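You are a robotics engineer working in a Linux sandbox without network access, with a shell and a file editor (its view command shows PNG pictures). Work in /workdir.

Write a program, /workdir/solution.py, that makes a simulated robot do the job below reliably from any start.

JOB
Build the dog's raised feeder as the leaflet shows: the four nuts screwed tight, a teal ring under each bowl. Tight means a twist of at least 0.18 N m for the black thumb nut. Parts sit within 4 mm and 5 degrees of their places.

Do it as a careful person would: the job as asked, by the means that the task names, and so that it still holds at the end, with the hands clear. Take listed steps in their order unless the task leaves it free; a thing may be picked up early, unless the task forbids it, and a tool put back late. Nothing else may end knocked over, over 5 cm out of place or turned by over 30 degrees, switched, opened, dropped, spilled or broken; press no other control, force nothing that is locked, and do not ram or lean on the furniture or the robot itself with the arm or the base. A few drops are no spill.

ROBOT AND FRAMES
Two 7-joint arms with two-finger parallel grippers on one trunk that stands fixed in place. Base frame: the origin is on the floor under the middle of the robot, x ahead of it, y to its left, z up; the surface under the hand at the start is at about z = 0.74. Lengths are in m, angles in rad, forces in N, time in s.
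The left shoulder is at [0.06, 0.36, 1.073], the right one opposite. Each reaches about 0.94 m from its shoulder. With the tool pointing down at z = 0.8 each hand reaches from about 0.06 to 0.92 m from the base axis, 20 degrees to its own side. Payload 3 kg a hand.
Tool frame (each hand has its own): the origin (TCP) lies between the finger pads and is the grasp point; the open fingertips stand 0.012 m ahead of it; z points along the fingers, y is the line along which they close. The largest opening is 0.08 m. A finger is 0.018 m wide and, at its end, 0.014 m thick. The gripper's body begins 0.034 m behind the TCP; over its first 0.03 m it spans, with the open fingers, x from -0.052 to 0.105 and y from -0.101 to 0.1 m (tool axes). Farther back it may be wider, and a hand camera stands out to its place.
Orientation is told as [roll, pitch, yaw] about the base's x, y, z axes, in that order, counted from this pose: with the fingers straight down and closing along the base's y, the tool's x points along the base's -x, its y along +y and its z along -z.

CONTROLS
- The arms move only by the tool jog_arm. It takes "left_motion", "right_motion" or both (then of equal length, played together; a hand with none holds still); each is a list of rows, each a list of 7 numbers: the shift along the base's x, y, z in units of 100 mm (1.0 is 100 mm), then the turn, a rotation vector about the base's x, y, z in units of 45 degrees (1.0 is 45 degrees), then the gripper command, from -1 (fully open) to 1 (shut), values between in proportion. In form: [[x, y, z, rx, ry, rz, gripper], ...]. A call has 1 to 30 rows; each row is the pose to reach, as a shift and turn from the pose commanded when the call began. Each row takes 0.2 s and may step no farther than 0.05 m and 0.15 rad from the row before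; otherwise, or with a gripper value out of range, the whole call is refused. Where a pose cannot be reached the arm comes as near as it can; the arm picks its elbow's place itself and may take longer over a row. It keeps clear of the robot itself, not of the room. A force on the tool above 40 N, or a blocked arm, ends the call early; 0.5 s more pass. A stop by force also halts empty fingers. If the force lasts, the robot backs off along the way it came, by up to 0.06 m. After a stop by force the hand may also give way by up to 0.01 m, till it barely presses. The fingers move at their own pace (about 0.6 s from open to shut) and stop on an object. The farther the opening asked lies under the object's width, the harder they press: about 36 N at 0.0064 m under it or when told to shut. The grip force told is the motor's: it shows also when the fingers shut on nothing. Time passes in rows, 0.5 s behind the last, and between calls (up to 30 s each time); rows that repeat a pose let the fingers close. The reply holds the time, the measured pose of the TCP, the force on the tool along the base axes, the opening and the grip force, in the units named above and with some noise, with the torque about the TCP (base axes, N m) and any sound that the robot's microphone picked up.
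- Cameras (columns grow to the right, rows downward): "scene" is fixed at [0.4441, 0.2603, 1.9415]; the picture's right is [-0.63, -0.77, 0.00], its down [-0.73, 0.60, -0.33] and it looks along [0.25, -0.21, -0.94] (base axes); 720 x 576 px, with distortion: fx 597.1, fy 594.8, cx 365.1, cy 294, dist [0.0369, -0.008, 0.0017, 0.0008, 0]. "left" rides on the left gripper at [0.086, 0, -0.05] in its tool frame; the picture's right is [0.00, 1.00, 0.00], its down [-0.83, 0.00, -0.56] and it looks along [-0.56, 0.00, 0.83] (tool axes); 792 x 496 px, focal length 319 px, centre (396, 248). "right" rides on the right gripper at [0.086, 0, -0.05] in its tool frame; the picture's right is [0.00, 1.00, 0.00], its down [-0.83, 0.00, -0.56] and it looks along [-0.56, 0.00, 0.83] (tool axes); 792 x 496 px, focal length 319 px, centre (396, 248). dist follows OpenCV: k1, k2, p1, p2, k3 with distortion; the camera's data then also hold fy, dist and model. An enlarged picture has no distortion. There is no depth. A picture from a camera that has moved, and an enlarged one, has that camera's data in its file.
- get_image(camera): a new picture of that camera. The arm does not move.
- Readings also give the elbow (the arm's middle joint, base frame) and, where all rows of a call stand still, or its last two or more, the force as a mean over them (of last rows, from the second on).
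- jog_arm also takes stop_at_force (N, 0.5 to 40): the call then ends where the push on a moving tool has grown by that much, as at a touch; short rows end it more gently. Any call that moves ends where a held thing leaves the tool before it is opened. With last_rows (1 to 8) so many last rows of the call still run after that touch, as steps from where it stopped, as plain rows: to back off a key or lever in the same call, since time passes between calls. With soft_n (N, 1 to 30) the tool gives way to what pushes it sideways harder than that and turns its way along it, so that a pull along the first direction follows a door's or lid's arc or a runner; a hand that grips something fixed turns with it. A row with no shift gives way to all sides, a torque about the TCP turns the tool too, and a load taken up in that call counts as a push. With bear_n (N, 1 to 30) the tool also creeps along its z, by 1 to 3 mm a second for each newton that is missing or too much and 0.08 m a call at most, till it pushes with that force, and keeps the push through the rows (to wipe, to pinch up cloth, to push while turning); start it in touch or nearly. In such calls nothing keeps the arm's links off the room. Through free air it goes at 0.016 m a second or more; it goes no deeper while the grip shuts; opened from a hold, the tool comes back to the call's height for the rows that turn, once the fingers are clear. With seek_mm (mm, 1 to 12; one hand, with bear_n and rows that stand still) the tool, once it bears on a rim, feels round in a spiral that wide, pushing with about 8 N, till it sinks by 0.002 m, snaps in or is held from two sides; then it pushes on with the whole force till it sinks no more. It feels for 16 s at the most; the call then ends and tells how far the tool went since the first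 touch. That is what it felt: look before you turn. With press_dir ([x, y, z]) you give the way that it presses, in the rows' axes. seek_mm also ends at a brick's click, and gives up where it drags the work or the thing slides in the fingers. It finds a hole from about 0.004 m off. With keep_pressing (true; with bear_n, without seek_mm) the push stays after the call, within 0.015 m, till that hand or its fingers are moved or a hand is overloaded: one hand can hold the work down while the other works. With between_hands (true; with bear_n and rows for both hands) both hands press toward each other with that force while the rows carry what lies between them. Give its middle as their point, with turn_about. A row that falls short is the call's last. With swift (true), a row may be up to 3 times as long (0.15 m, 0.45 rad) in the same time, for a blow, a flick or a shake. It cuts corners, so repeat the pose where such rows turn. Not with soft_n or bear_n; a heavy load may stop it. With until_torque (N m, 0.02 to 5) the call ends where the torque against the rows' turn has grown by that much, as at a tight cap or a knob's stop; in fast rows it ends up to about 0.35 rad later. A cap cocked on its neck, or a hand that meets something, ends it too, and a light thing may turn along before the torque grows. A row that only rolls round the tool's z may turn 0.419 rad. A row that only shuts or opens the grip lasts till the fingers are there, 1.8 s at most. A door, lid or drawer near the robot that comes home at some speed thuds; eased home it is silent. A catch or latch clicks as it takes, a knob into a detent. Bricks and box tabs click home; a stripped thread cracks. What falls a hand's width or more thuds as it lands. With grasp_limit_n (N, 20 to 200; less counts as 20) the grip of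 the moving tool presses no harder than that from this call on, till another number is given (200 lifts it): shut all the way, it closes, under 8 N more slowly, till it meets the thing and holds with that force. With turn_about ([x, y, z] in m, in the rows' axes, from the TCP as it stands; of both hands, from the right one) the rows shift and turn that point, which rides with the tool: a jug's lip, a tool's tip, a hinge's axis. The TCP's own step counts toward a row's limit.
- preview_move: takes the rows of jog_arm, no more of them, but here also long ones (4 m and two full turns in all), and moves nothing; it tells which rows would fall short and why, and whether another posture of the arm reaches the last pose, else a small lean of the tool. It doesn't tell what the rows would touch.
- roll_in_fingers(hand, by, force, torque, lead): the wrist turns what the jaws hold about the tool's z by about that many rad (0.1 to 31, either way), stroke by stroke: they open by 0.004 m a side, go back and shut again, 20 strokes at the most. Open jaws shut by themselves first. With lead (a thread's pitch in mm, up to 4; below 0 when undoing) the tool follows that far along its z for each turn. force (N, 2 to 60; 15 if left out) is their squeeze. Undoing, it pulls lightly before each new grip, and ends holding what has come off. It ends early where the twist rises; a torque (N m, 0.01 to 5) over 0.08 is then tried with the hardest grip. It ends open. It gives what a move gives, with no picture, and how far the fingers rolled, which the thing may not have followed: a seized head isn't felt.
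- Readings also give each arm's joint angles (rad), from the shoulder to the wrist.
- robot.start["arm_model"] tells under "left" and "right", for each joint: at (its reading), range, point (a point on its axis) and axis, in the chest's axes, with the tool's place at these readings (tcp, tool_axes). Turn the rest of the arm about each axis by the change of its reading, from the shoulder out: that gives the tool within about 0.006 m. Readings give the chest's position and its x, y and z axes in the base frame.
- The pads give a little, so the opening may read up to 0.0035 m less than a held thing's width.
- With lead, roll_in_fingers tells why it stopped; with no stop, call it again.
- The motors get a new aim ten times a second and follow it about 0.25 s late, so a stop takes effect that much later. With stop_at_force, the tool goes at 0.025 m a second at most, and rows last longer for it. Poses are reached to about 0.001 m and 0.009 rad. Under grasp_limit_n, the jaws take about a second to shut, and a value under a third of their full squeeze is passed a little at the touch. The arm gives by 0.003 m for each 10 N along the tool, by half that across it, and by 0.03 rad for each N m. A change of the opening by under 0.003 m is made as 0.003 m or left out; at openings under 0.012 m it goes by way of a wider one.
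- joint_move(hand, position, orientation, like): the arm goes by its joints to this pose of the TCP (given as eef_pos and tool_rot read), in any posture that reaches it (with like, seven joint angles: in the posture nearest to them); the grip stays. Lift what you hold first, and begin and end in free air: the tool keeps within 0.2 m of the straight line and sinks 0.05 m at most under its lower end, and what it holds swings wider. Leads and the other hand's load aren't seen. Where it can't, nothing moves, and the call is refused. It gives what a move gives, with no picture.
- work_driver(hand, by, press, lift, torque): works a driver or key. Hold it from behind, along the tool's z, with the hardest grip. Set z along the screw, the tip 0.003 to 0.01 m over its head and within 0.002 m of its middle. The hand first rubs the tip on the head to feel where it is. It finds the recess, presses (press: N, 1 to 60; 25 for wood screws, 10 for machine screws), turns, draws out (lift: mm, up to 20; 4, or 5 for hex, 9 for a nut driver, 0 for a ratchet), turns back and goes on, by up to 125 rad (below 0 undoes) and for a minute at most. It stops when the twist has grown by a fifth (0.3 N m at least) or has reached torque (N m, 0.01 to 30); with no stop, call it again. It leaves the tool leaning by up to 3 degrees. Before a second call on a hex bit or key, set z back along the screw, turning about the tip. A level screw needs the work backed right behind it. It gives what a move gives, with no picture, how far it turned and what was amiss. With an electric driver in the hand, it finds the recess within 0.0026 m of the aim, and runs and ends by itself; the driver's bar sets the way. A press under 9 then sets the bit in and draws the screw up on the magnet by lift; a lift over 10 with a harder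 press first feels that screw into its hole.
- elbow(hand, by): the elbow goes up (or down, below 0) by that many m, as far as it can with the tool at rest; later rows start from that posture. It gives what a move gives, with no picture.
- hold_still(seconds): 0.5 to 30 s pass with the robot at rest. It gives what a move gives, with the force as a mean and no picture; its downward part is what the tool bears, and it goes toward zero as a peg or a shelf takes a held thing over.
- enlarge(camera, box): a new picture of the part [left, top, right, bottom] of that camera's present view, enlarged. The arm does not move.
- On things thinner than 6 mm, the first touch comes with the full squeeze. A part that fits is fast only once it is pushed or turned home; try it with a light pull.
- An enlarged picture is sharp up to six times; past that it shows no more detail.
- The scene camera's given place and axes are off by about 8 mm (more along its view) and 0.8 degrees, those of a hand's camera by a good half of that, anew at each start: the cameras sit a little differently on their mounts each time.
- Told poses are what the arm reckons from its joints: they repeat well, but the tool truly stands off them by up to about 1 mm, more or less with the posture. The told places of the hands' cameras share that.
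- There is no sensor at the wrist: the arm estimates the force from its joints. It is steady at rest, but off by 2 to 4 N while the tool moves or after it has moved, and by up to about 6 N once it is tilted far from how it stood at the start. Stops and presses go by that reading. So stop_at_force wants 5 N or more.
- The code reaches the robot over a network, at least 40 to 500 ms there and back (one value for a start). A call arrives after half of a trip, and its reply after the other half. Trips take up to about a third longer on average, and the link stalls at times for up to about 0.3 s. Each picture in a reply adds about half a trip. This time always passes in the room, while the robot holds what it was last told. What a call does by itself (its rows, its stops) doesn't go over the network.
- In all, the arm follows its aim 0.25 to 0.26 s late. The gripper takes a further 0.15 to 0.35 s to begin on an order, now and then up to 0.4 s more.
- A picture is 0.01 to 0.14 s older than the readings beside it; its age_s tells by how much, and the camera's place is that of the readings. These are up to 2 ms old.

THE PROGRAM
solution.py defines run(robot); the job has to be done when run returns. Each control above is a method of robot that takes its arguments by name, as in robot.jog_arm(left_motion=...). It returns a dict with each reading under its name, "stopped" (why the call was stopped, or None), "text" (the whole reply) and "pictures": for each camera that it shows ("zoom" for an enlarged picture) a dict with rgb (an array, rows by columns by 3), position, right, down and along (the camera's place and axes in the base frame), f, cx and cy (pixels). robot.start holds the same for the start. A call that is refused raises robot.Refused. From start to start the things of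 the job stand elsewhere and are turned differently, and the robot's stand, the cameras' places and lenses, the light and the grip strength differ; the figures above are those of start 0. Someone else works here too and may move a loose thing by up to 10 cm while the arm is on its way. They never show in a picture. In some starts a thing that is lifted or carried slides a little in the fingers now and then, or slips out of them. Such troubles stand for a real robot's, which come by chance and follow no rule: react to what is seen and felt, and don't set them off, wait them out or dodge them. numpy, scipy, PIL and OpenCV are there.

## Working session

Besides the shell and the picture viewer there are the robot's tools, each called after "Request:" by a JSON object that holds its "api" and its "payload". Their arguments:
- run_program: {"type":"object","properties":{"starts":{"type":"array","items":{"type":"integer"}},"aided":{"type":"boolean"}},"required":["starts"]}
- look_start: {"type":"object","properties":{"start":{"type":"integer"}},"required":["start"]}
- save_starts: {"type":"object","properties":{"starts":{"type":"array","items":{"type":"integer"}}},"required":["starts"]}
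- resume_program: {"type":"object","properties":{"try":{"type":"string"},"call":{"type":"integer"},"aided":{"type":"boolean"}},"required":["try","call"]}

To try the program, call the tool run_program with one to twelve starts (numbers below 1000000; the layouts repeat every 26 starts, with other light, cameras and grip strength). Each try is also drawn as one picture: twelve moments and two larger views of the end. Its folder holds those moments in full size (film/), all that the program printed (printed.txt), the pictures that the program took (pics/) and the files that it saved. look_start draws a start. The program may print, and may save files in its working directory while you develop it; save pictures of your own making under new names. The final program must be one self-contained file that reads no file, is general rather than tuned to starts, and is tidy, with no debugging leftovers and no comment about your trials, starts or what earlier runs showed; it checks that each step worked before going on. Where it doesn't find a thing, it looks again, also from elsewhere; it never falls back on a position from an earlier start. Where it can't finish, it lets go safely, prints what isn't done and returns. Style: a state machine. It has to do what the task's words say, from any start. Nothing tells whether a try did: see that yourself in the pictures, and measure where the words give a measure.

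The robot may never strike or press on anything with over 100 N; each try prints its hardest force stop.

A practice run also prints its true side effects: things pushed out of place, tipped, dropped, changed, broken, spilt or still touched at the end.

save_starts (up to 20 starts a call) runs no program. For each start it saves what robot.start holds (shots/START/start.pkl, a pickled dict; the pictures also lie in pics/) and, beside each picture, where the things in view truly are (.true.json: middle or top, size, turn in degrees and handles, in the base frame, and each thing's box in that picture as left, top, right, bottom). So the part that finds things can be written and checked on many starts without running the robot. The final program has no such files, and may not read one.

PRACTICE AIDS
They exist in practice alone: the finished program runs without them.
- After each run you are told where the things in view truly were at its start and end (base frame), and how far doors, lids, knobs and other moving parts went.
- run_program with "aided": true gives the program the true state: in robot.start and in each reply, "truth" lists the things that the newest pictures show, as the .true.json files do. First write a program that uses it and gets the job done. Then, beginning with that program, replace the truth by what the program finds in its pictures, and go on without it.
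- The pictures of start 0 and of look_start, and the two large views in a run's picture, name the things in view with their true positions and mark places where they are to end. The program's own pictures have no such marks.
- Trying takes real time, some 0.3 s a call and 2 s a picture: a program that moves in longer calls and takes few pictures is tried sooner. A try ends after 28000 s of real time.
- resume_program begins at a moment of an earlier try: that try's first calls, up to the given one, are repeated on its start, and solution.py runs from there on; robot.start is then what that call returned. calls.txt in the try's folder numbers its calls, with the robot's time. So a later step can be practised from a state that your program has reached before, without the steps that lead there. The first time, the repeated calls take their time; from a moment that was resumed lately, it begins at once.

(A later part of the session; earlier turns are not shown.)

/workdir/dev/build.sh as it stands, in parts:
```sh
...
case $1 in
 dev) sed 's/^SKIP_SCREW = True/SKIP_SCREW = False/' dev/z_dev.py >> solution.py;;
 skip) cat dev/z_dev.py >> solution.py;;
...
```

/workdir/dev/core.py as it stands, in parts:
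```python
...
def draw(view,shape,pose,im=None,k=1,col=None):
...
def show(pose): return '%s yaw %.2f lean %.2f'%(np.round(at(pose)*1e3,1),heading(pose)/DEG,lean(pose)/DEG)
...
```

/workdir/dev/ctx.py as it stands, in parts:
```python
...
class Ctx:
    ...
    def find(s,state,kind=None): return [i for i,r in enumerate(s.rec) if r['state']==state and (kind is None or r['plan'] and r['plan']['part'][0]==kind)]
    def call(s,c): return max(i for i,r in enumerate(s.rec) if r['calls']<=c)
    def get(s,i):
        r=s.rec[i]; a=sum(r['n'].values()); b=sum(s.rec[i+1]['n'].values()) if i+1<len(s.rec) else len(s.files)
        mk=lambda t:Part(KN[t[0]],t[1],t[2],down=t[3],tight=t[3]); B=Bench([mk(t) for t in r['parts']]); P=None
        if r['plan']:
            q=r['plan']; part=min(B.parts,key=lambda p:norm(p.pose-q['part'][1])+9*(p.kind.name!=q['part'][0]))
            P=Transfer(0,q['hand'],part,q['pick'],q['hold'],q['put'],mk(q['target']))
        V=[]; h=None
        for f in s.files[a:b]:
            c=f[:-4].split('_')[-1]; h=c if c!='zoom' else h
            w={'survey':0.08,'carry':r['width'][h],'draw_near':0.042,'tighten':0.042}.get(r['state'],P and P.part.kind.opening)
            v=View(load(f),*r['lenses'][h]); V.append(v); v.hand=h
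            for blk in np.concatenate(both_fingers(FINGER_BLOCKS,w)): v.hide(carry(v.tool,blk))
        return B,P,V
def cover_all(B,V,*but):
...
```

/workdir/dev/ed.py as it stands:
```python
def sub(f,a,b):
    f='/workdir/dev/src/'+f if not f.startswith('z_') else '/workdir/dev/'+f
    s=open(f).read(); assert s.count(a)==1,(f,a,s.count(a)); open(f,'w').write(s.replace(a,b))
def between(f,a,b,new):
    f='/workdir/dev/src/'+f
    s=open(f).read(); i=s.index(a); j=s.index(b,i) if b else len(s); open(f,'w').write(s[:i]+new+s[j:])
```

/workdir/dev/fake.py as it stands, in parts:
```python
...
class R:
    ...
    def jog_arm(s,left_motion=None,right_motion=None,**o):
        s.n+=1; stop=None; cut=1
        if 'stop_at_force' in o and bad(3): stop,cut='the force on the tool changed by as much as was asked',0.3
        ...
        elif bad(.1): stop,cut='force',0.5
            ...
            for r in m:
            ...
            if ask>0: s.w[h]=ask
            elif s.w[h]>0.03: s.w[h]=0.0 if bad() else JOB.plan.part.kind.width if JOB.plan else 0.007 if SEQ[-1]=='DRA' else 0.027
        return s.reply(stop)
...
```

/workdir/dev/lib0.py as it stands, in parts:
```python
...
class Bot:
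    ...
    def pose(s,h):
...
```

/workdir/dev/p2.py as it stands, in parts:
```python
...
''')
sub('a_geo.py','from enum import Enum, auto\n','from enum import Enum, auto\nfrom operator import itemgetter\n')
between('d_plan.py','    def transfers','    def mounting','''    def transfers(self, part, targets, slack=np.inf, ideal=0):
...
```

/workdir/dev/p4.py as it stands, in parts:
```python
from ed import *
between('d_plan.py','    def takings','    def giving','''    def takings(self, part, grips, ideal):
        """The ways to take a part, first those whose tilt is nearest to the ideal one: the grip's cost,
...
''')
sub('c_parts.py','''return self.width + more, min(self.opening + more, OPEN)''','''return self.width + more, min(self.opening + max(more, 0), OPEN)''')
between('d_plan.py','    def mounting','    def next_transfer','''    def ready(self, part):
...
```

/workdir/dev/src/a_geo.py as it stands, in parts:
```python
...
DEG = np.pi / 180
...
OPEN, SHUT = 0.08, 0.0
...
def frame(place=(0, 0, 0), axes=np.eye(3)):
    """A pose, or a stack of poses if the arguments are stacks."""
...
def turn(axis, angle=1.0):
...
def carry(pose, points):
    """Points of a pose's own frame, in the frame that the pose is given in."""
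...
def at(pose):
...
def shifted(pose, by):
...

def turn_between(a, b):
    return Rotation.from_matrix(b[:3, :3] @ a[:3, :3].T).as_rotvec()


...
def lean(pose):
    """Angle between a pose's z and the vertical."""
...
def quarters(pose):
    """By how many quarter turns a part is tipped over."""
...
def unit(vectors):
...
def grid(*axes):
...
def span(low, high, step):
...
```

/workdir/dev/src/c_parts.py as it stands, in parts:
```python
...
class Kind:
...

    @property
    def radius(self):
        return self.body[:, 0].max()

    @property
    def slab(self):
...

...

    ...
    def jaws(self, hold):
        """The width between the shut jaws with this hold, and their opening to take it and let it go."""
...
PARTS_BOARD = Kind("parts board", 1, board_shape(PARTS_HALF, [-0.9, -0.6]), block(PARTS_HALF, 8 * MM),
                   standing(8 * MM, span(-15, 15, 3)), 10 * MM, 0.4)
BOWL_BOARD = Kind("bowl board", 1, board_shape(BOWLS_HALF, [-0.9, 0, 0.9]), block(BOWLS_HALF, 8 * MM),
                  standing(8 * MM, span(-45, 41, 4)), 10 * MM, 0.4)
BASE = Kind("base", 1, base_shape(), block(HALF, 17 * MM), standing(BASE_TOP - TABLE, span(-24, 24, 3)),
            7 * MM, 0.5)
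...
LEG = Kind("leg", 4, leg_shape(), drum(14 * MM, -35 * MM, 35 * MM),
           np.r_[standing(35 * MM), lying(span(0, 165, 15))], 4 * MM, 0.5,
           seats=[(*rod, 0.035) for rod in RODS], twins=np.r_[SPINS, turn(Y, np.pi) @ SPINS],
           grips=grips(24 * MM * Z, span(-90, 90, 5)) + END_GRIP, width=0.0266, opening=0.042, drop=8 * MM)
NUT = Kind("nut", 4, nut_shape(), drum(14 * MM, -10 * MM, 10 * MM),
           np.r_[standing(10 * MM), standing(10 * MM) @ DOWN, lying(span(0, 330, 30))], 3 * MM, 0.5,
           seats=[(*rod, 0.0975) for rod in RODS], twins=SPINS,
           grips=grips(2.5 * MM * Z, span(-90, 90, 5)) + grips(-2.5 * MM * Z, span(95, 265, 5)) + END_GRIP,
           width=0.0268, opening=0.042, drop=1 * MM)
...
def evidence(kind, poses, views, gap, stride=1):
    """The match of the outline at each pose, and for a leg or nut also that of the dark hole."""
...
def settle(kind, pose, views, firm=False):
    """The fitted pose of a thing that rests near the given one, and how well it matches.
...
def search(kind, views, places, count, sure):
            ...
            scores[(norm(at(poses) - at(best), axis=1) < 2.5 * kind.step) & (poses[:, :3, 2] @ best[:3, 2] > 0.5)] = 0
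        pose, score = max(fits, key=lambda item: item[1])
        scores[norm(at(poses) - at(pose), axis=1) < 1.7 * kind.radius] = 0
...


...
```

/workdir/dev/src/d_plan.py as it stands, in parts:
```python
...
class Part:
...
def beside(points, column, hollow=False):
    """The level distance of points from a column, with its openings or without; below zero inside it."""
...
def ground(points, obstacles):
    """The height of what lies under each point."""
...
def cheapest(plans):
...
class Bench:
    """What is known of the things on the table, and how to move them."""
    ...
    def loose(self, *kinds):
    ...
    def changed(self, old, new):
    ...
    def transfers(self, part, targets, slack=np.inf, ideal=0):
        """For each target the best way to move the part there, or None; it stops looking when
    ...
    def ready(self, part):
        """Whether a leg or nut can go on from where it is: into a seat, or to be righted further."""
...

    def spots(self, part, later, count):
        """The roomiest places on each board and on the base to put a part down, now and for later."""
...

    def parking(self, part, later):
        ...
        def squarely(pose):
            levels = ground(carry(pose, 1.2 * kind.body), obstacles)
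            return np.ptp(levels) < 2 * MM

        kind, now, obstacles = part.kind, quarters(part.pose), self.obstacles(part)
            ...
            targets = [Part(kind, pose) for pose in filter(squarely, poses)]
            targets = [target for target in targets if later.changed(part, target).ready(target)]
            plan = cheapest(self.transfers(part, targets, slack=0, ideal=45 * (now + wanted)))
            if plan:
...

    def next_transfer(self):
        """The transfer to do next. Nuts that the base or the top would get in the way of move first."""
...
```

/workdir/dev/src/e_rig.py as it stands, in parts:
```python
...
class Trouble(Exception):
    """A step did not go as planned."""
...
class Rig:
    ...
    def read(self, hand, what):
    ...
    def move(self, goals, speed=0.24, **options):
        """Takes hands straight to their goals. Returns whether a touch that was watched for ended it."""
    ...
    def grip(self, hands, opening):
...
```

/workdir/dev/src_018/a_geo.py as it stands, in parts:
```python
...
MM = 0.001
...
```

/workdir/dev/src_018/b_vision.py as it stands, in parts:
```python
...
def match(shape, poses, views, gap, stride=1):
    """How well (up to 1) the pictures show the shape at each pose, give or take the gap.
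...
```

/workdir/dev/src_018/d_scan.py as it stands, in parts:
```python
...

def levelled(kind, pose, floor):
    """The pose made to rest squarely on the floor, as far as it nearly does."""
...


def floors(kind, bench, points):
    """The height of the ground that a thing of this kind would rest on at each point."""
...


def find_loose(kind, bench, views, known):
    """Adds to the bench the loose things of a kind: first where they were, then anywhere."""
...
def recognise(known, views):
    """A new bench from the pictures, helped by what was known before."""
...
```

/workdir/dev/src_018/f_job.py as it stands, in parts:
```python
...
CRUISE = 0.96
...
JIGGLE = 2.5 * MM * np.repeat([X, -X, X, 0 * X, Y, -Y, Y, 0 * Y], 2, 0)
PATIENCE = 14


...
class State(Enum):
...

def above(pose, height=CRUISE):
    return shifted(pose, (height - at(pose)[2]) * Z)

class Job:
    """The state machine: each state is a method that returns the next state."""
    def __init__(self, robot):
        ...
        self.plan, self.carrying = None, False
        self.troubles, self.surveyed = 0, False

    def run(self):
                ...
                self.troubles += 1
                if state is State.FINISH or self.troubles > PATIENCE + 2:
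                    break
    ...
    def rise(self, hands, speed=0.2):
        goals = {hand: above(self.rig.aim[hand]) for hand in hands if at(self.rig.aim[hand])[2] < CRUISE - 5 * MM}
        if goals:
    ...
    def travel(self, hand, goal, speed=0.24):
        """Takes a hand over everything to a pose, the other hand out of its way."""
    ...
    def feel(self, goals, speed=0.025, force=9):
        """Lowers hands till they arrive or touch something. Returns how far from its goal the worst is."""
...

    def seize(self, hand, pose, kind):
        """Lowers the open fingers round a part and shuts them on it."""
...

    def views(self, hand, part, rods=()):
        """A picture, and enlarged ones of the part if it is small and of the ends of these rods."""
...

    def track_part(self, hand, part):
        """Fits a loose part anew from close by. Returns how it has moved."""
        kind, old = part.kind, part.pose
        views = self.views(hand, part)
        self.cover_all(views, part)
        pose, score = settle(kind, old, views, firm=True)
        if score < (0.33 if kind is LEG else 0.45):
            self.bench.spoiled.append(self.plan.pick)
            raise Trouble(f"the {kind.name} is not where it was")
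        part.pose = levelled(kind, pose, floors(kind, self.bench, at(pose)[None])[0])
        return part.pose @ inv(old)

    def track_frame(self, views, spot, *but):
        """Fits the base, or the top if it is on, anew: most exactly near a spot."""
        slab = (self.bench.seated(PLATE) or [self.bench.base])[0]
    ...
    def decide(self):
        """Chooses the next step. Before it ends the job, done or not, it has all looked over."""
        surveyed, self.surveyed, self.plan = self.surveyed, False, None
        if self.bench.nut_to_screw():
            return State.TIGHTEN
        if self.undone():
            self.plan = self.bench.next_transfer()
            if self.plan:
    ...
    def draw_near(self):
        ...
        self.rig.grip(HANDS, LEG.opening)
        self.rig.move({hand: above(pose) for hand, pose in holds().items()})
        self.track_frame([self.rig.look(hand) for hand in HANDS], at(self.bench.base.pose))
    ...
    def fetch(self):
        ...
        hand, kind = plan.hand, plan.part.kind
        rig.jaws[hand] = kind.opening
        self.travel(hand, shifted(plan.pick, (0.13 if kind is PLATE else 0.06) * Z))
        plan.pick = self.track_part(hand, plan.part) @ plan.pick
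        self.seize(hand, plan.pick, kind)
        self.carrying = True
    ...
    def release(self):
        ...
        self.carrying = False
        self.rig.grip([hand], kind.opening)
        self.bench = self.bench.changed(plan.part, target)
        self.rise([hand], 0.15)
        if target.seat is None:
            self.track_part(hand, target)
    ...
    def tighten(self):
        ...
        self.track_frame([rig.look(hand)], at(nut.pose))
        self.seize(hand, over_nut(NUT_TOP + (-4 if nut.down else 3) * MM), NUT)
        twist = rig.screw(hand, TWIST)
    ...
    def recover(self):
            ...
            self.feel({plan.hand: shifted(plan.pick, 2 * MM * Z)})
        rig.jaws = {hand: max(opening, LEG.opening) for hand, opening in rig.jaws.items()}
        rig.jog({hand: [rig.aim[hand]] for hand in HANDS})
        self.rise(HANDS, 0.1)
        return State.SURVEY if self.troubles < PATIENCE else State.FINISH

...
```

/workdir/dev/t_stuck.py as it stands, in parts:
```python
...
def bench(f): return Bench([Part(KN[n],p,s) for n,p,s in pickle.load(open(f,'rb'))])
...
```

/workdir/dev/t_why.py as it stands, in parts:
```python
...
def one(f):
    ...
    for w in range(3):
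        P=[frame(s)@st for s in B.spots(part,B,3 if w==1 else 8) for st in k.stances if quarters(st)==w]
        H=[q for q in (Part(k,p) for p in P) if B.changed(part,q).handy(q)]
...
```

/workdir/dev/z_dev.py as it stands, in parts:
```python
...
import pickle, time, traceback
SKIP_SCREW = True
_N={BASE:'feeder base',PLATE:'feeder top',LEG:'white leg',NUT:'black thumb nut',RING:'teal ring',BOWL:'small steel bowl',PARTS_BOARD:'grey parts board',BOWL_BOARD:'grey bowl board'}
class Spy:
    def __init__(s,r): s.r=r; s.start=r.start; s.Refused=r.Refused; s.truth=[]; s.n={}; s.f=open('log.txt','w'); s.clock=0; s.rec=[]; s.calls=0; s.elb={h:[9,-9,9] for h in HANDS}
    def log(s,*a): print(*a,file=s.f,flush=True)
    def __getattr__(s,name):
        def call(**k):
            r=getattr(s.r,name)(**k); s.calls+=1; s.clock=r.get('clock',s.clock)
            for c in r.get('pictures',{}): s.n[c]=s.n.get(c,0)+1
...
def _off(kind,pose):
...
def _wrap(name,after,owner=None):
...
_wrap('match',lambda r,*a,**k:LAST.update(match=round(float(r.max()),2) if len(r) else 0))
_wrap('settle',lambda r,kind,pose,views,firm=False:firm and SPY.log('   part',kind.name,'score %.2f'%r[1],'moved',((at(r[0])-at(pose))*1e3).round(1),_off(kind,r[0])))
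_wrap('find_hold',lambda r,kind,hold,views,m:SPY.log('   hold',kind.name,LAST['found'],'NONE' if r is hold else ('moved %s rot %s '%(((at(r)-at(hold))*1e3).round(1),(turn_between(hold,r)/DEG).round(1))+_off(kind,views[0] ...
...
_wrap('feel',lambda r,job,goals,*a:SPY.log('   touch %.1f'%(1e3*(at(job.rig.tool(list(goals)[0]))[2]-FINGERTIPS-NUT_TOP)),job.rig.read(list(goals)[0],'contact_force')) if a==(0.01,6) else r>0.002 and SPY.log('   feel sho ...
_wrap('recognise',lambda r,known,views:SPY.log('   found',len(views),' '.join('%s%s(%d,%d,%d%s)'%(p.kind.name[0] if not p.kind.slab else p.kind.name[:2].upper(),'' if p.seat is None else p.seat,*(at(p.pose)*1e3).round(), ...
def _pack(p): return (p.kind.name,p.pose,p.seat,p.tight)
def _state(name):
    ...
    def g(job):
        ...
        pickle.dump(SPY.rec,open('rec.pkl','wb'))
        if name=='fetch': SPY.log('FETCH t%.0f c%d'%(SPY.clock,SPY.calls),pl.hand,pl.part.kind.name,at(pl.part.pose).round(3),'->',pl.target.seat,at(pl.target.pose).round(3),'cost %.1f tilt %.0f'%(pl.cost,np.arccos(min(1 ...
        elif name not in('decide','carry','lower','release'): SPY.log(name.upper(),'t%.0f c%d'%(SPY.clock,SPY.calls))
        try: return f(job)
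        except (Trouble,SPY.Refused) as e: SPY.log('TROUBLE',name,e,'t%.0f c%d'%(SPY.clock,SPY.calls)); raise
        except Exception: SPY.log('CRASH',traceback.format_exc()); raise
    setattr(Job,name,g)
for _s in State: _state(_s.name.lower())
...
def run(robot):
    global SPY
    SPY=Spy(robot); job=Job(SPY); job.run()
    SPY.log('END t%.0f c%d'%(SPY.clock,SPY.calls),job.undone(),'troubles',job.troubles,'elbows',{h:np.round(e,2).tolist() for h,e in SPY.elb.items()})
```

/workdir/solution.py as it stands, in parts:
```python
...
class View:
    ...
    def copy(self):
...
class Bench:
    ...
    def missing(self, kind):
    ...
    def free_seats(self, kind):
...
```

```bash
cd /workdir/dev; export OMP_NUM_THREADS=1 OPENBLAS_NUM_THREADS=1; cat > p5.py <<'EOF'
from ed import *
sub('d_plan.py','''            targets = [target for target in targets if later.changed(part, target).ready(target)]
''','''            fit_for_more = Bench.handy if wanted < now else Bench.ready
            targets = [target for target in targets if fit_for_more(later.changed(part, target), target)]
''')
sub('d_plan.py','''            levels = ground(carry(pose, 1.2 * kind.body), obstacles)
            return np.ptp(levels) < 2 * MM
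''','''            return np.ptp(ground(carry(pose, 1.2 * kind.body), obstacles)) < 2 * MM
''')
EOF
python p5.py; python t_why.py mc/d10_0.pkl; python odd.py 018_start115 018_start107 | cut -c1-190
```

```text
mc/d10_0.pkl [ 756.7 -319.1  758. ] yaw 0.00 lean 0.00 base [0.727 0.085 0.761] handy True
  takings r0(dn):2 r5(dn):3 r25(dn):2 r25(up):2 r30(dn):2 r30(up):2 r35(up):3 r40(up):3 r45(up):4 r50(up):9
  w0 16 handy 15  w1 72 handy 16 [(678, 357), (680, 502), (681, 568), (696, -320), (715, -344), (726, -308)]  w2 16 handy 15
== 018_start107
FETCH t143 c80 left leg [0.901 0.398 0.783] -> 1 [0.835 0.294 0.796] cost 3.0 tilt 20
     | 88 jog_arm heard: thud ; stopped in row 8 (left hand): the held thing left the tool; the commanded pose is now the measured one {'l': ([0.9033, 0.3993, 0.9571], [0.6, 3.4, -1.8])}
TROUBLE fetch stopped in row 8 (left hand): the held thing left the tool; the commanded pose is now the measured one t159 c88
FETCH t263 c154 left leg [0.937 0.339 0.783] -> 3 [ 0.777 -0.023  0.796] cost 3.7 tilt 30
   part leg score 0.54 moved [3.1 1.5 0.5] err [-0.  -0.1  0.5] tilt 0/0.2
FETCH t365 c215 left nut [0.604 0.395 0.758] -> 0 [0.634 0.295 0.858] cost 2.1 tilt 0
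   rod 0.94 0.9 moved [ 4.  -0.6  0. ]
   seated nut True 0.41 0.96 [ 4.1 -2.  -3.3] err [ 0.2 -1.7 -3.2] tilt 0/0.4
FETCH t1402 c413 left ring [ 0.663 -0.181  0.759] -> 0 [0.697 0.216 0.836] cost 2.9 tilt 2
   part ring score 0.37 moved [ 1.  -0.1 -0.2] err [-0.8  0.7  3.8] tilt 0/2.0
TROUBLE fetch the ring is not where it was t1412 c417
FETCH t1430 c431 left ring [ 0.663 -0.181  0.759] -> 0 [0.698 0.213 0.836] cost 3.0 tilt 2
   part ring score 0.37 moved [ 0.3 -0.8 -0.2] err [-1.3  0.2  3.5] tilt 0/2.1
TROUBLE fetch the ring is not where it was t1443 c435
FETCH t1460 c449 left ring [ 0.663 -0.181  0.759] -> 0 [0.698 0.213 0.836] cost 3.5 tilt 2
   part ring score 0.36 moved [ 1.4  0.3 -0.1] err [-0.3  1.2  3.8] tilt 0/1.9
TROUBLE fetch the ring is not where it was t1474 c453
   seated ring True 0.67 0.89 [0.4 0.5 3.3] err [-1.1 -0.8  3.1] tilt 0/1.1
FETCH t1492 c467 right ring [ 0.663 -0.181  0.759] -> 0 [0.698 0.213 0.836] cost 3.6 tilt 2
   part ring score 0.40 moved [ 0.4 -0.5 -0.2] err [-1.3  0.3  4. ] tilt 0/1.9
TROUBLE fetch the ring is not where it was t1505 c471
   seated ring True 0.68 0.9 [0.2 0.8 3.3] err [-1.3 -0.5  3.1] tilt 0/0.9
FETCH t1520 c485 right ring [ 0.663 -0.181  0.759] -> 0 [0.698 0.213 0.836] cost 3.6 tilt 2
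   part ring score 0.44 moved [ 0.7 -0.5 -0.2] err [-0.9  0.3  4. ] tilt 0/1.6
TROUBLE fetch the ring is not where it was t1533 c489
   seated ring True 0.66 0.89 [0.2 0.6 3.5] err [-1.3 -0.5  3.3] tilt 0/0.8
FETCH t1548 c503 right ring [ 0.663 -0.181  0.759] -> 0 [0.698 0.213 0.836] cost 3.6 tilt 2
   part ring score 0.51 moved [ 0.8 -0.7 -0.1] err [-0.7  0.4  3.7] tilt 0/2.3
   hold ring 0.79 moved [-0.9  0.9  6.3] rot [-3.  -2.3 -0.1] err [-0.6  1.5 -0.6] tilt 4/3.8 | planned err [0.6 1.3 5.7] tilt 4/0.1
FETCH t1613 c537 right bowl [ 0.874 -0.154  0.772] -> 0 [0.697 0.216 0.822] cost 5.1 tilt 13
END t1659 c566 [] troubles 6 elbows {'left': [0.14, 0.48, 1.01], 'right': [-0.4, -0.17, 1.15]}
== 018_start115
FETCH t12 c18 right nut [0.62  0.071 0.75 ] -> None [ 0.72  -0.33   0.758] cost 1.7 tilt 0
   part nut score 0.80 moved [-1.2 -3.2 -0.3] err [-0.7 -3.4 -0.3] tilt 0/0.1
FETCH t109 c58 left leg [0.8   0.345 0.783] -> 0 [0.696 0.246 0.796] cost 2.1 tilt 0
   feel short 47.7
   frame 0.83 moved [-5.7  0.9  0. ] 1.36 err [ 0.1  0.1 -0. ] tilt 0/0.0 dyaw 0.3
FETCH t194 c102 left leg [0.904 0.35  0.783] -> 1 [0.827 0.248 0.796] cost 2.8 tilt 20
   feel short 48.1
FETCH t252 c136 left leg [0.946 0.189 0.775] -> 3 [ 0.797 -0.072  0.796] cost 8.3 tilt 40
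   part leg score 0.21 moved [ 1.6 -1.  -0. ] err [-0.5  0.4 -0. ] tilt 0/0.0
TROUBLE fetch the leg is not where it was t261 c141
FETCH t276 c155 left leg [0.946 0.189 0.775] -> 3 [ 0.799 -0.072  0.796] cost 8.6 tilt 40
   part leg score 0.47 moved [ 2.6 -0.7 -0. ] err [ 0.3  0.5 -0. ] tilt 0/0.0
   feel short 68.2
   frame 0.71 moved [0. 0. 0.] 0.00 err [ 1.5 -7.6  0. ] tilt 0/0.0 dyaw -0.4
   seated leg False 0.93 0.42 [ 2.5 10.1  0.2] err [ 1.4  0.5 -0.2] tilt 0/0.3
TROUBLE release the leg does not sit in its place t327 c178
FETCH t398 c223 left top [0.764 0.483 0.772] -> 0 [0.716 0.095 0.841] cost 1.3 tilt 0
   feel short 5.6
FETCH t442 c245 right nut [ 0.72  -0.328  0.758] -> 2 [ 0.653 -0.067  0.858] cost 1.9 tilt 0
   part nut score 0.96 moved [-1.1 -2.4 -0.2] err [-2.6 -1.7 -0.2] tilt 0/0.1
   hold nut 0.49 moved [-0.5 -0.4 -1.7] rot [ 0.1  0.3 -0. ] err [-1.9 -4.  -0.6] tilt 0/0.4 | planned err [-2.5 -3.9 -2.3] tilt 0/0.1
   frame 0.43 moved [-0.9  0.4  0. ] -0.36 err [-3.3 -2.2 -0.4] tilt 0/0.0 dyaw -0.3
   seated nut True 0.52 0.96 [ 5.3  1.3 -6.6] err [ 1.8 -1.1 -6.5] tilt 0/0.4
TIGHTEN t474 c267
   frame 0.41 moved [-0.6 -0.9  0. ] -0.31 err [-3.9 -3.1 -0.4] tilt 0/0.0 dyaw -0.6
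   frame 0.4 moved [-0.4  1.1  0. ] 0.42 err [-4.3 -2.  -0.4] tilt 0/0.0 dyaw -0.1
FETCH t695 c283 left nut [0.638 0.349 0.758] -> 1 [0.773 0.256 0.858] cost 2.1 tilt 0
   frame 0.5 moved [5.1 2.2 0. ] -0.05 err [ 0.8  0.2 -0.4] tilt 0/0.0 dyaw -0.2
FETCH t912 c321 right nut [ 0.612 -0.298  0.758] -> 3 [ 0.794 -0.059  0.858] cost 2.3 tilt 5
   part nut score 0.27 moved [ 1.2 -2.9  0.2] err [ 1.2 -1.   0.2] tilt 0/0.0
TROUBLE fetch the nut is not where it was t920 c326
FETCH t936 c340 right nut [ 0.611 -0.3    0.758] -> 3 [ 0.79  -0.061  0.858] cost 2.3 tilt 5
   part nut score 0.96 moved [ 2.1 -4.7 -0.3] err [ 0.9 -4.7 -0.3] tilt 0/0.0
   hold nut 0.73 moved [-6.3 -0.   1.6] rot [-0.1 -0.7  0. ] err [ 1.1 -1.3 -2.9] tilt 0/0.8 | planned err [-3.6 -5.6 -1.9] tilt 0/0.4
   frame 0.66 moved [-1. -4.  0.] 1.04 err [-2.  -3.9 -0.4] tilt 0/0.0 dyaw 0.3
   feel short 6.4
   frame 0.5 moved [0.9 1.2 0. ] 0.04 err [-2.1 -3.2 -0.4] tilt 0/0.0 dyaw 0.3
FETCH t1165 c378 right nut [0.553 0.3   0.754] -> 0 [0.633 0.248 0.858] cost 6.0 tilt 45
   part nut score 0.19 moved [-0.2 -1.7  0. ] err [ 0.7 -1.5  0.5] tilt 90/90.0
TROUBLE fetch the nut is not where it was t1172 c382
FETCH t1192 c396 right nut [0.553 0.3   0.754] -> 0 [0.638 0.252 0.858] cost 10.0 tilt 45
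   part nut score 0.22 moved [-0.8 -1.4  0. ] err [ 0.4 -1.2  0.5] tilt 90/90.0
TROUBLE fetch the nut is not where it was t1206 c401
FETCH t1224 c415 right nut [0.553 0.3   0.754] -> 0 [0.638 0.252 0.858] cost 10.9 tilt 30
   part nut score 0.33 moved [ 0.4 -1.2  0.1] err [ 1.7 -1.3  0.6] tilt 90/90.0
TROUBLE fetch the nut is not where it was t1239 c420
FETCH t1257 c434 right nut [0.553 0.3   0.754] -> 0 [0.638 0.252 0.858] cost 11.5 tilt 30
   hold nut 0.54 moved [-2.7  0.   1.4] rot [0. 0. 0.] err [ 5.3 -1.5  2.2] tilt 2/0.2 | planned err [ 5.5 -1.5  5.2] tilt 2/0.2
   frame 0.44 moved [ 5.7 -1.5  0. ] 1.01 err [ 4.9 -0.8 -0.4] tilt 0/0.0 dyaw -0.2
   feel short 8.1
   frame 0.48 moved [ 0.1 -0.1  0. ] 0.15 err [ 5.  -0.9 -0.4] tilt 0/0.0 dyaw -0.1
   seated nut True 0.51 0.97 [ 1.3 -0.3 -0.1] err [ 5.2 -1.   0. ] tilt 0/0.1
TIGHTEN t1301 c456
   frame 0.57 moved [-5.1  2.   0. ] -0.19 err [-0.1  1.1 -0.4] tilt 0/0.0 dyaw -0.3
TIGHTEN t1567 c487
   frame 0.41 moved [-2.  -0.2  0. ] -0.11 err [-3.7 -1.6 -0.4] tilt 0/0.0 dyaw 0.1
FETCH t1657 c519 right ring [ 0.665 -0.197  0.756] -> 0 [0.707 0.172 0.836] cost 3.1 tilt 0
   part ring score 0.83 moved [ 1.5 -3.1 -0.9] err [-0.1 -3.2  0.1] tilt 0/0.3
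   hold ring 0.87 moved [-0.3  0.3  1.3] rot [ 0.1 -0.4 -0.1] err [ 2.9 -3.1 -2.2] tilt 0/0.4 | planned err [ 3.3 -3.3 -1. ] tilt 0/0.1
   frame 0.75 moved [ 4.1 -2.2  0. ] 0.99 err [ 3.3 -3.5 -0.4] tilt 0/0.0 dyaw 0.8
   feel short 2.8
   frame 0.91 moved [-0.2 -0.4  0. ] -0.59 err [ 3.1 -3.9 -0.4] tilt 0/0.0 dyaw 0.2
   seated ring True 0.99 0.99 [ 0.4 -0.3 -1.4] err [ 2.1 -3.3 -1.6] tilt 0/0.1
FETCH t1686 c536 right bowl [ 0.856 -0.407  0.772] -> 1 [0.719 0.013 0.822] cost 5.0 tilt 13
   part bowl score 0.85 moved [-0.9 -3.8 -0.9] err [-1.9 -3.  -0.4] tilt 0/0.2
   hold bowl 0.86 moved [-0.6  1.8  0.5] rot [-1.  -0.4 -0.1] err [ 1.5 -3.3 -2.2] tilt 1/1.1 | planned err [ 2.9 -4.4 -1.3] tilt 1/0.2
   frame 0.93 moved [-2.1  0.7  0. ] -0.08 err [ 1.  -3.2 -0.4] tilt 0/0.0 dyaw 0.1
   frame 0.95 moved [-0.4 -0.3  0. ] 0.07 err [ 0.6 -3.4 -0.4] tilt 0/0.0 dyaw 0.2
   seated bowl True 0.95 0.91 [ 3.5  0.1 -1.5] err [ 1.4 -3.3 -1.4] tilt 0/0.3
FETCH t1714 c552 right bowl [ 0.842 -0.179  0.772] -> 0 [0.708 0.169 0.822] cost 5.1 tilt 13
   part bowl score 0.85 moved [ 2.  -5.6 -0.8] err [ 0.5 -5.  -0.3] tilt 0/0.2
   hold bowl 0.82 moved [0.  2.  1.5] rot [-1.  -0.6  0.2] err [ 3.6 -3.4 -2.4] tilt 1/1.2 | planned err [ 5.2 -3.  -0.5] tilt 1/0.2
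   frame 0.78 moved [2.8 0.1 0. ] -0.21 err [ 3.4 -3.3 -0.4] tilt 0/0.0 dyaw -0.0
   frame 0.94 moved [-0.5 -0.7  0. ] 0.16 err [ 2.9 -4.  -0.4] tilt 0/0.0 dyaw 0.1
   seated bowl True 0.97 0.93 [ 3.2  0.3 -1.1] err [ 1.8 -3.8 -1. ] tilt 0/0.2
END t1758 c581 [] troubles 6 elbows {'left': [0.2, 0.44, 1.03], 'right': [-0.57, -0.07, 1.08]}
```

```bash
cd /workdir/dev; export OMP_NUM_THREADS=1 OPENBLAS_NUM_THREADS=1; cat > t_a.py <<'EOF'
from ctx import *
C=Ctx('018_start115'); ims=[]
for c in (378,396,415,136,321):
    i=C.call(c); B,P,V=C.get(i); cover_all(B,V,P.part); pose,sc=settle(P.part.kind,P.part.pose,V,True)
    print(c,C.rec[i]['state'],round(sc,2),[round(match(P.part.kind.shape,pose[None],[v],1.5*MM)[0],2) for v in V],show(pose))
    ims.append(cv2.resize(draw(V[-1],P.part.kind.shape,pose),(594,372)))
ims.append(0*ims[0])
cv2.imwrite('/tmp/a.png',np.vstack([np.hstack(ims[k:k+2]) for k in (0,2,4)]))
EOF
python t_a.py
```

```text
378 fetch 0.19 [np.float64(0.35), np.float64(0.26)] [552.7 298.5 753.5] yaw -114.27 lean 90.00
396 fetch 0.22 [np.float64(0.37), np.float64(0.3)] [552.4 298.8 753.5] yaw -137.17 lean 89.98
415 fetch 0.33 [np.float64(0.49), np.float64(0.46)] [553.7 298.7 753.6] yaw -54.05 lean 90.01
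136 fetch 0.21 [np.float64(0.18), np.float64(0.34)] [947.5 188.4 775. ] yaw -0.01 lean 0.05
321 fetch 0.27 [np.float64(0.57), np.float64(0.5)] [ 613.2 -301.   758.2] yaw -0.00 lean 0.01
```

View /tmp/a.png

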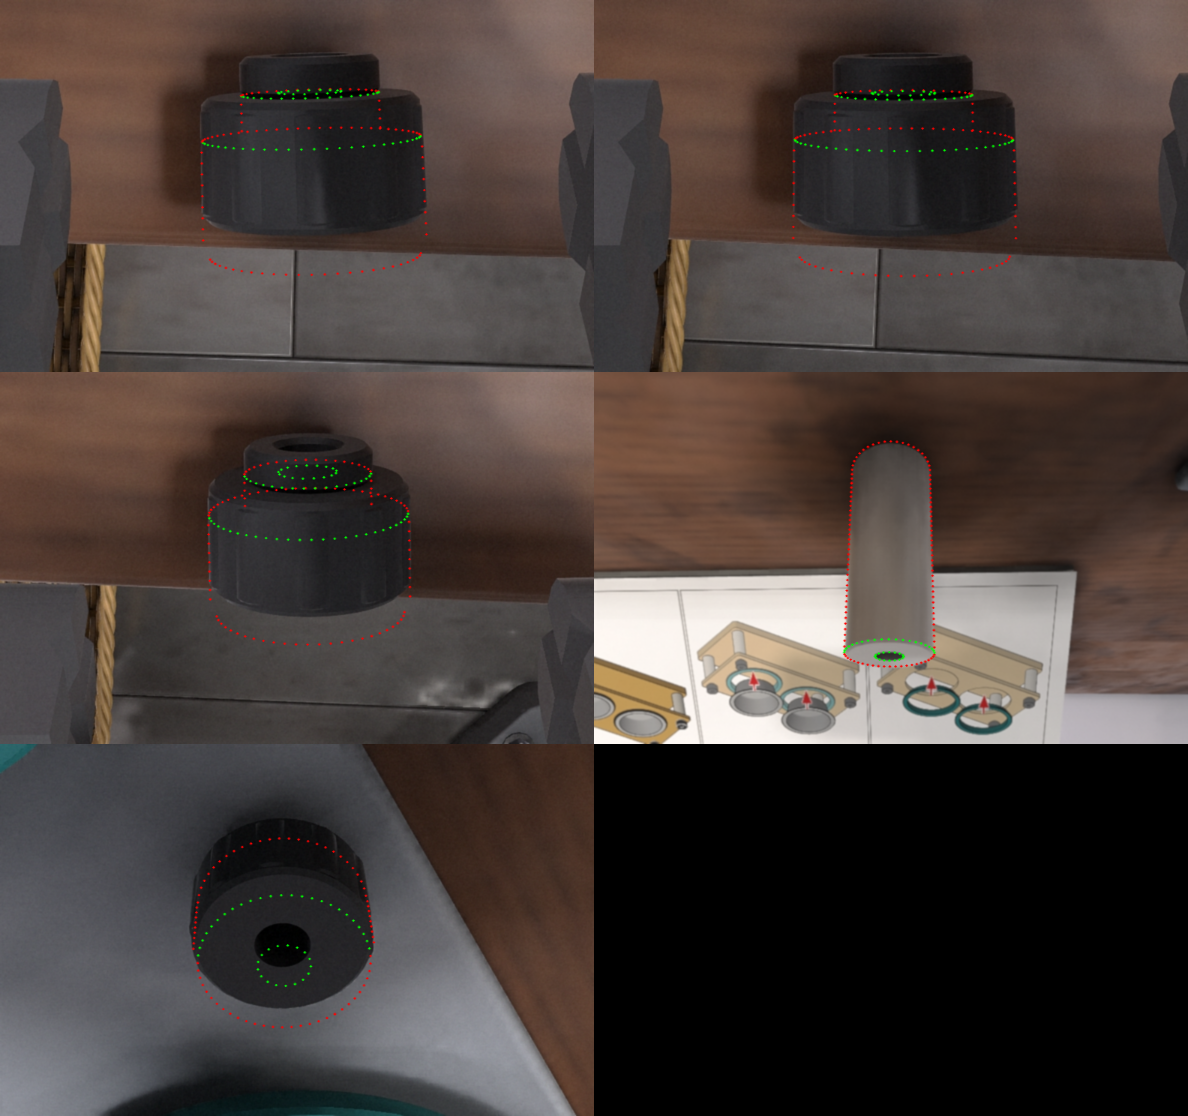

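```bash
cd /workdir/dev; export OMP_NUM_THREADS=1 OPENBLAS_NUM_THREADS=1; cat > p6.py <<'EOF'
from ed import *
between('d_plan.py','    def spots','    def next_transfer','''    def spots(self, part, board, later):
        """Places on a board to put a part down, now and for later; the roomiest first."""
        inner, level = board.kind.body[-1, :2] - 0.7 * part.kind.radius - 12 * MM, at(board.pose)[2]
        points = carry(board.pose, grid(*(span(-half, half, 6 * MM) for half in inner), [0]))
        room = np.min([beside(points, thing) - 0.5 * (thing[-1] - level) - part.kind.radius
                       for thing in np.r_[self.obstacles(part), later.obstacles(part)] if thing[-1] > level + 4 * MM], 0)
        merit = np.minimum(room, 25 * MM) - 0.05 * abs(points[:, 0] - 0.68)
        while room.max() > 0:
            best = points[np.where(room > 0, merit, -1).argmax()]
            room[norm(points - best, axis=1) < 30 * MM] = 0
            yield best

    def parking(self, part, later):
        """A transfer of a leg or nut to a place where it will be ready later, as near upright as can be."""
        def suits(pose):
            target = Part(kind, pose)
            level = np.ptp(ground(carry(pose, 1.2 * kind.body), obstacles)) < 2 * MM
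            return level and later.changed(part, target).ready(target)

        kind, now, obstacles = part.kind, quarters(part.pose), self.obstacles(part)
        spots = [list(itertools.islice((spot for spot in self.spots(part, board, later)
                                        if suits(frame(spot) @ kind.stances[0])), 8))
                 for board in self.loose(PARTS_BOARD, BOWL_BOARD, BASE)]
        for wanted in range(max(now - 1, 0), now + 1 - later.ready(part)):
            poses = [frame(spot) @ stance for some in spots for spot in some[:3 if wanted == 1 else 8]
                     for stance in kind.stances if quarters(stance) == wanted]
            targets = [Part(kind, pose) for pose in poses if not wanted or suits(pose)]
            plan = cheapest(self.transfers(part, targets, slack=0, ideal=45 * (now + wanted)))
            if plan:
                return plan
        return None

''')
between('d_scan.py','def levelled','def floors','''def resting(kind, pose, floor):
    """The pose made to rest squarely on the floor."""
    stance = kind.stances[abs(lean(kind.stances) - lean(pose)).argmin()]
    righting = turn(unit(np.cross(Z, pose[:3, 2])), lean(stance) - lean(pose))
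    return frame((*at(pose)[:2], floor + at(stance)[2])) @ righting @ frame(axes=pose[:3, :3])


def levelled(kind, pose, floor):
    """The pose made to rest squarely on the floor, as far as it nearly does."""
    square = resting(kind, pose, floor)
    if abs(lean(square) - lean(pose)) > (10 if kind.small else 1.2) * DEG:
        return pose
    return square if abs(at(square)[2] - at(pose)[2]) < 4 * MM else above(square, at(pose)[2])


''')
sub('d_scan.py','''def find_loose(''','''def find_near(part, bench, views):
    """The pose of a loose part that is within some mm of where it was seen, and how well it matches."""
    kind, floor = part.kind, floors(part.kind, bench, at(part.pose)[None])[0]
    starts, shifts = [part.pose], MM * grid(*[span(-8, 8, 2)] * 2, [0])
    for poses in shifted(np.array([part.pose, resting(kind, part.pose, floor)])[:, None], shifts):
        starts.append(poses[evidence(kind, poses, views, 1.5 * MM, 3).argmax()])
    pose, score = max((settle(kind, start, views, firm=True) for start in starts), key=itemgetter(1))
    return levelled(kind, pose, floor), score


def find_loose(''')
sub('c_parts.py','max(fits, key=lambda item: item[1])','max(fits, key=itemgetter(1))')
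between('f_job.py','def above','class Job','')
sub('a_geo.py','''def turn_between''','''def above(pose, height):
    return shifted(pose, (height - at(pose)[2]) * Z)


def turn_between''')
s=open('src/f_job.py').read()
s=s.replace('above(self.rig.aim[hand]) for','above(self.rig.aim[hand], CRUISE) for').replace('{hand: above(pose) for','{hand: above(pose, CRUISE) for')
open('src/f_job.py','w').write(s)
between('f_job.py','    def seize','    def views','''    def seize(self, hand, pose, kind, width):
        """Lowers the open fingers round a part and shuts them on it."""
        self.rig.move({hand: shifted(pose, 0.04 * Z)}, 0.1)
        if self.feel({hand: pose}) > 3 * MM:
            self.bench.spoiled.append(pose)
            raise Trouble(f"the hand did not get to the {kind.name}")
        self.rig.grip([hand], SHUT)
        if not max(width - 4 * MM, 1.5 * MM) < self.rig.read(hand, "width") < width + 4 * MM:
            self.bench.spoiled.append(pose)
            raise Trouble(f"the fingers missed the {kind.name}")

''')
between('f_job.py','    def track_part','    def track_frame','''    def track_part(self, hand, part):
        """Fits a loose part anew from close by. Returns how it has moved.
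        Where the fit is poor, the part is only believed to be there once a survey has confirmed it."""
        old, views = part.pose, self.views(hand, part)
        self.cover_all(views, part)
        pose, score = find_near(part, self.bench, views)
        if score > (0.33 if part.kind is LEG else 0.45):
            part.pose = pose
        elif all(norm(at(old) - place) > 5 * MM for place in self.doubted):
            self.doubted.append(at(old))
            raise Trouble(f"the {part.kind.name} is not where it was")
        return part.pose @ inv(old)

''')
sub('f_job.py','''        self.troubles, self.surveyed = 0, False
''','''        self.troubles, self.surveyed, self.doubted = 0, False, []
''')
sub('f_job.py','''        rig.jaws[hand] = kind.opening
        self.travel(hand, shifted(plan.pick''','''        width, rig.jaws[hand] = kind.jaws(plan.hold)
        self.travel(hand, shifted(plan.pick''')
sub('f_job.py','self.seize(hand, plan.pick, kind)','self.seize(hand, plan.pick, kind, width)')
sub('f_job.py','* MM), NUT)','* MM), NUT, NUT.width)')
sub('f_job.py','''        self.rig.grip([hand], kind.opening)
        self.bench = self.bench.changed(plan.part, target)
        self.rise([hand], 0.15)
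''','''        self.rig.grip([hand], kind.jaws(plan.hold)[1])
        self.bench = self.bench.changed(plan.part, target)
        self.rise([hand], 0.15)
        if plan.put[2, 0] < -0.2:  # the camera is on the low side, and would look past the part
            self.rig.move({hand: above(self.rig.aim[hand] @ frame(-0.1 * Z), CRUISE)}, 0.15)
''')
sub('d_plan.py','''    @property
    def opening(self):
        return self.part.kind.jaws(self.hold)[1]

''','')
sub('f_job.py','''        rig.jaws = {hand: max(opening, LEG.opening) for hand, opening in rig.jaws.items()}
''','''        rig.jaws = {hand: opening or float(np.clip(rig.read(hand, "width") + 14 * MM, LEG.opening, OPEN))
                    for hand, opening in rig.jaws.items()}
''')
sub('z_dev.py','''_wrap('settle',lambda r,kind,pose,views,firm=False:firm and SPY.log('   part',kind.name,'score %.2f'%r[1],'moved',((at(r[0])-at(pose))*1e3).round(1),_off(kind,r[0])))''','''_wrap('find_near',lambda r,part,bench,views:SPY.log('   part',part.kind.name,'score %.2f'%r[1],'moved',((at(r[0])-at(part.pose))*1e3).round(1),_off(part.kind,r[0])))''')
EOF
python p6.py; sed -i "s/'draw_near':0.042,'tighten':0.042}.get(r\['state'\],P and P.part.kind.opening)/'draw_near':0.042,'tighten':0.042}.get(r['state'],P and P.part.kind.jaws(P.hold)[1])/" ctx.py
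sed -i 's/for s in B.spots(part,B,3 if w==1 else 8)/for b in B.loose(PARTS_BOARD,BOWL_BOARD,BASE) for s in list(B.spots(part,b,B))[:3]/' t_why.py
cat > t_near.py <<'EOF'
# find_near on every fetch of some runs, against the old firm fit
from ctx import *
import sys
for run in sys.argv[1:]:
    C=Ctx(run); o=[]
    for i in C.find('fetch'):
        B,P,V=C.get(i)
        if not V: continue
        cover_all(B,V,P.part); a,sa=settle(P.part.kind,P.part.pose,V,True); b,sb=find_near(P.part,B,V)
        d=(at(b)-at(a))*1e3
        if abs(d).max()>1 or sb<0.6: o.append('%s c%d %.2f>%.2f %s'%(P.part.kind.name,C.rec[i]['calls'],sa,sb,d.round(1)))
    print(run,len(C.find('fetch')),'; '.join(o),flush=True)
EOF
python t_why.py mc/d10_0.pkl; (python t_near.py 018_start{115,107,83,90} > /tmp/n1.txt &  python t_near.py 018_start{116,118,121,124}; wait); cat /tmp/n1.txt
```

```text
mc/d10_0.pkl ok
018_start116 10 
018_start118 5 leg c116 0.49>0.49 [0.  0.  0.6]
018_start121 14 leg c114 0.40>0.40 [ 0.   0.  -0.2]
018_start124 16 leg c94 0.49>0.49 [-0.   0.   0.2]; ring c371 0.90>0.90 [ 0.  -0.   1.1]; ring c417 0.92>0.92 [0. 0. 1.]; bowl c466 0.86>0.87 [ 0.1 -0.   1.1]
018_start115 21 leg c136 0.21>0.21 [0.1 0.  0. ]; leg c155 0.47>0.47 [0. 0. 0.]; nut c321 0.27>0.98 [-1.5 -3.2 -0.2]; nut c378 0.19>0.71 [ 4.6  0.2 -0. ]; nut c396 0.22>0.70 [ 4.8  0.2 -0. ]; nut c415 0.33>0.69 [ 3.8  0.2 -0.1]
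018_start107 22 leg c154 0.54>0.55 [ 0.  -0.  -0.5]; ring c413 0.37>0.92 [-0.2 -0.1 -2.8]; ring c431 0.37>0.92 [ 0.1  0.3 -2.5]; ring c449 0.36>0.92 [-0.4 -0.3 -2.8]; ring c467 0.40>0.93 [ 0.5  1.6 -3. ]; ring c485 0.44>0.93 [ 0.1  1.8 -3. ]; ring c503 0.51>0.92 [-0.2  1.5 -2.7]
018_start83 16 leg c155 0.51>0.51 [0.  0.  0.3]
018_start90 18 nut c18 -0.11>-0.11 [0. 0. 0.]
```

```bash
cd /workdir/dev; export OMP_NUM_THREADS=1 OPENBLAS_NUM_THREADS=1; cat > p7.py <<'EOF'
from ed import *
between('d_scan.py','def find_near','def find_loose','''def find_near(part, bench, views):
    """The pose of a loose part that is within some mm of where it was seen, and how well it matches.
    A leg or nut may turn out to be in another stance."""
    def best_of(pose):
        poses = shifted(pose, MM * grid(*[span(-8, 8, 2)] * 2, [0]))
        return settle(kind, poses[evidence(kind, poses, views, 1.5 * MM, 3).argmax()], views, firm=True)

    kind, floor = part.kind, floors(part.kind, bench, at(part.pose)[None])[0]
    fits = [settle(kind, part.pose, views, firm=True), best_of(part.pose), best_of(resting(kind, part.pose, floor))]
    if kind.small:
        others = map(best_of, frame((*at(part.pose)[:2], floor)) @ kind.stances)
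        fits += [(pose, score - 0.05) for pose, score in others]
    pose, score = max(fits, key=itemgetter(1))
    return levelled(kind, pose, floor), score


''')
sub('f_job.py','''        plan.pick = self.track_part(hand, plan.part) @ plan.pick
''','''        change = self.track_part(hand, plan.part)
        if norm(turn_between(np.eye(4), change)) > 15 * DEG:
            return State.DECIDE
        plan.pick = change @ plan.pick
''')
sub('f_job.py','''        surveyed, self.surveyed, self.plan = self.surveyed, False, None
''','''        surveyed, self.surveyed, self.plan = self.surveyed, False, None
        self.steps += 1
        if self.steps > MOST_STEPS:
            return State.FINISH
''')
sub('f_job.py','''        self.troubles, self.surveyed, self.doubted = 0, False, []
''','''        self.steps = self.troubles = 0
        self.surveyed, self.doubted = False, []
''')
sub('f_job.py','PATIENCE = 14\n','MOST_STEPS, MOST_TROUBLES = 80, 16\n')
sub('f_job.py','self.troubles > PATIENCE + 2','self.troubles > MOST_TROUBLES + 2')
sub('f_job.py','self.troubles < PATIENCE','self.troubles < MOST_TROUBLES')
sub('z_dev.py','''            r=getattr(s.r,name)(**k); s.calls+=1''','''            cut=None
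            if name=='jog_arm' and DROP.get('rows') is not None and JOB.carrying and JOB.plan.hand+'_motion' in k:
                key=JOB.plan.hand+'_motion'; rows=k[key]
                if DROP['rows']<len(rows):
                    cut=DROP['rows']; DROP['rows']=None; w=JOB.plan.part.kind.jaws(JOB.plan.hold)[1]
                    rows=(rows+[rows[-1]]*4)[:min(cut+4,30)]; k[key]=[x[:6]+[1-2*w/OPEN] if i>=cut else x for i,x in enumerate(rows)]
                else: DROP['rows']-=len(rows)
            r=getattr(s.r,name)(**k); s.calls+=1
            if cut is not None:
                r=s.r.jog_arm(**{key:[[0.,0.,0.,0.,0.,0.,1.]]}); s.calls+=1; r=dict(r,stopped='injected drop'); s.log('   DROPPED at',np.round(r[JOB.plan.hand+'_eef_pos'],3))
            pass''')
sub('z_dev.py','SKIP_SCREW = True\n','''SKIP_SCREW = True
INJECT = {}
DROP={}; import random
''')
sub('z_dev.py','''        if name=='fetch': SPY.log(''','''        if name=='fetch':
            DROP['rows']=None; kn=pl.part.kind.name
            if INJECT.get(kn,0)>0 and quarters(pl.part.pose)==0 and RND.random()<0.75: INJECT[kn]-=1; DROP['rows']=RND.randint(2,13)
        if name=='lower': DROP['rows']=None
        if name=='decide' and INJECT and job.bench.parts and not job.bench.free_seats(NUT): return State.FINISH
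        if name=='fetch': SPY.log(''')
sub('z_dev.py','''    global SPY
    SPY=Spy(robot); job=Job(SPY); job.run()''','''    global SPY,JOB,RND,MOST_TROUBLES
    if INJECT: MOST_TROUBLES=24
    RND=random.Random(str(robot.start['left_eef_pos'])); SPY=Spy(robot); JOB=job=Job(SPY); job.run()''')
sub('z_dev.py','''for p in r.parts)))
''','''for p in r.parts),'\\n   odd:',[(p.kind.name,_off(p.kind,p.pose)) for p in r.loose(LEG,NUT) if lean(p.pose)>.01],'\\n   true:',[(t['name'][:3],[round(1e3*c) for c in t['centre']],t['tilt']) for t in SPY.truth if t['name'] in(_N[LEG],_N[NUT]) and t['tilt']>3]))
''')
EOF
python p7.py; cat > build.sh <<'EOF'
#!/bin/bash
# build.sh final | dev | skip | drop LEGS NUTS
cd /workdir
cat dev/src/*.py > solution.py
case $1 in
 dev) sed 's/^SKIP_SCREW = True/SKIP_SCREW = False/' dev/z_dev.py >> solution.py;;
 skip) cat dev/z_dev.py >> solution.py;;
 drop) sed "s/^INJECT = {}/INJECT = {'leg':$2,'nut':$3}/" dev/z_dev.py >> solution.py;;
esac
python -m pyflakes solution.py 2>/dev/null; python -c "import ast;ast.parse(open('/workdir/solution.py').read())"; wc -l solution.py
EOF
sed -i "s/JOB.plan.part.kind.width if JOB.plan/JOB.plan.part.kind.jaws(JOB.plan.hold)[0] if JOB.plan/" fake.py
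(python fake.py 0; python t_near.py 018_start{115,83}) > /tmp/n1.txt 2>&1 & python fake.py 13 0.04; cat > t_a.py <<'EOF'
from ctx import *
import time
C=Ctx('018_start118'); S=C.find('survey')
for i in S[1:]:
    B,P,V=C.get(i); t=time.time(); N=recognise(B,[v.copy() for v in V[:8]]); print(len(V),'%.0fs'%(time.time()-t),[show(p.pose) for p in N.loose(LEG)],N.missing(LEG),N.missing(NUT))
EOF
python t_a.py; wait; cat /tmp/n1.txt
```

```text
release: the leg does not sit in its place
fetch: force
recover: no
fetch: the hand did not get to the top
lower: the held thing left the tool
fetch: the hand did not get to the nut
lower: the held thing left the tool
tighten: the hand did not get to the nut
tighten: the hand did not get to the nut
tighten: the hand did not get to the nut
tighten: the nut stopped 10 mm over its place at 0.0 N m
tighten: the nut stopped -2 mm over its place at 0.0 N m
fetch: the fingers missed the ring
survey: no
lower: the held thing left the tool
13 calls 504 troubles 15 [] {'CAL': 1, 'SUR': 16, 'DEC': 36, 'FET': 20, 'CAR': 20, 'LOW': 20, 'REL': 13, 'REC': 15, 'DRA': 1, 'TIG': 13, 'FIN': 1}
24 8s [] 1 0
tighten: the nut stopped -2 mm over its place at 0.0 N m
0 calls 314 troubles 1 [] {'CAL': 1, 'SUR': 3, 'DEC': 25, 'FET': 15, 'CAR': 15, 'LOW': 15, 'REL': 15, 'DRA': 1, 'TIG': 7, 'REC': 1, 'FIN': 1}
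018_start115 21 leg c136 0.21>0.22 [  8.1   2.1 -21.5]; leg c155 0.47>0.47 [0. 0. 0.]; nut c321 0.27>0.98 [-1.5 -3.2 -0.2]; nut c378 0.19>0.71 [ 4.6  0.2 -0. ]; nut c396 0.22>0.70 [ 4.8  0.2 -0. ]; nut c415 0.33>0.69 [ 3.8  0.2 -0.1]
018_start83 16 leg c155 0.51>0.51 [0.  0.  0.3]
```

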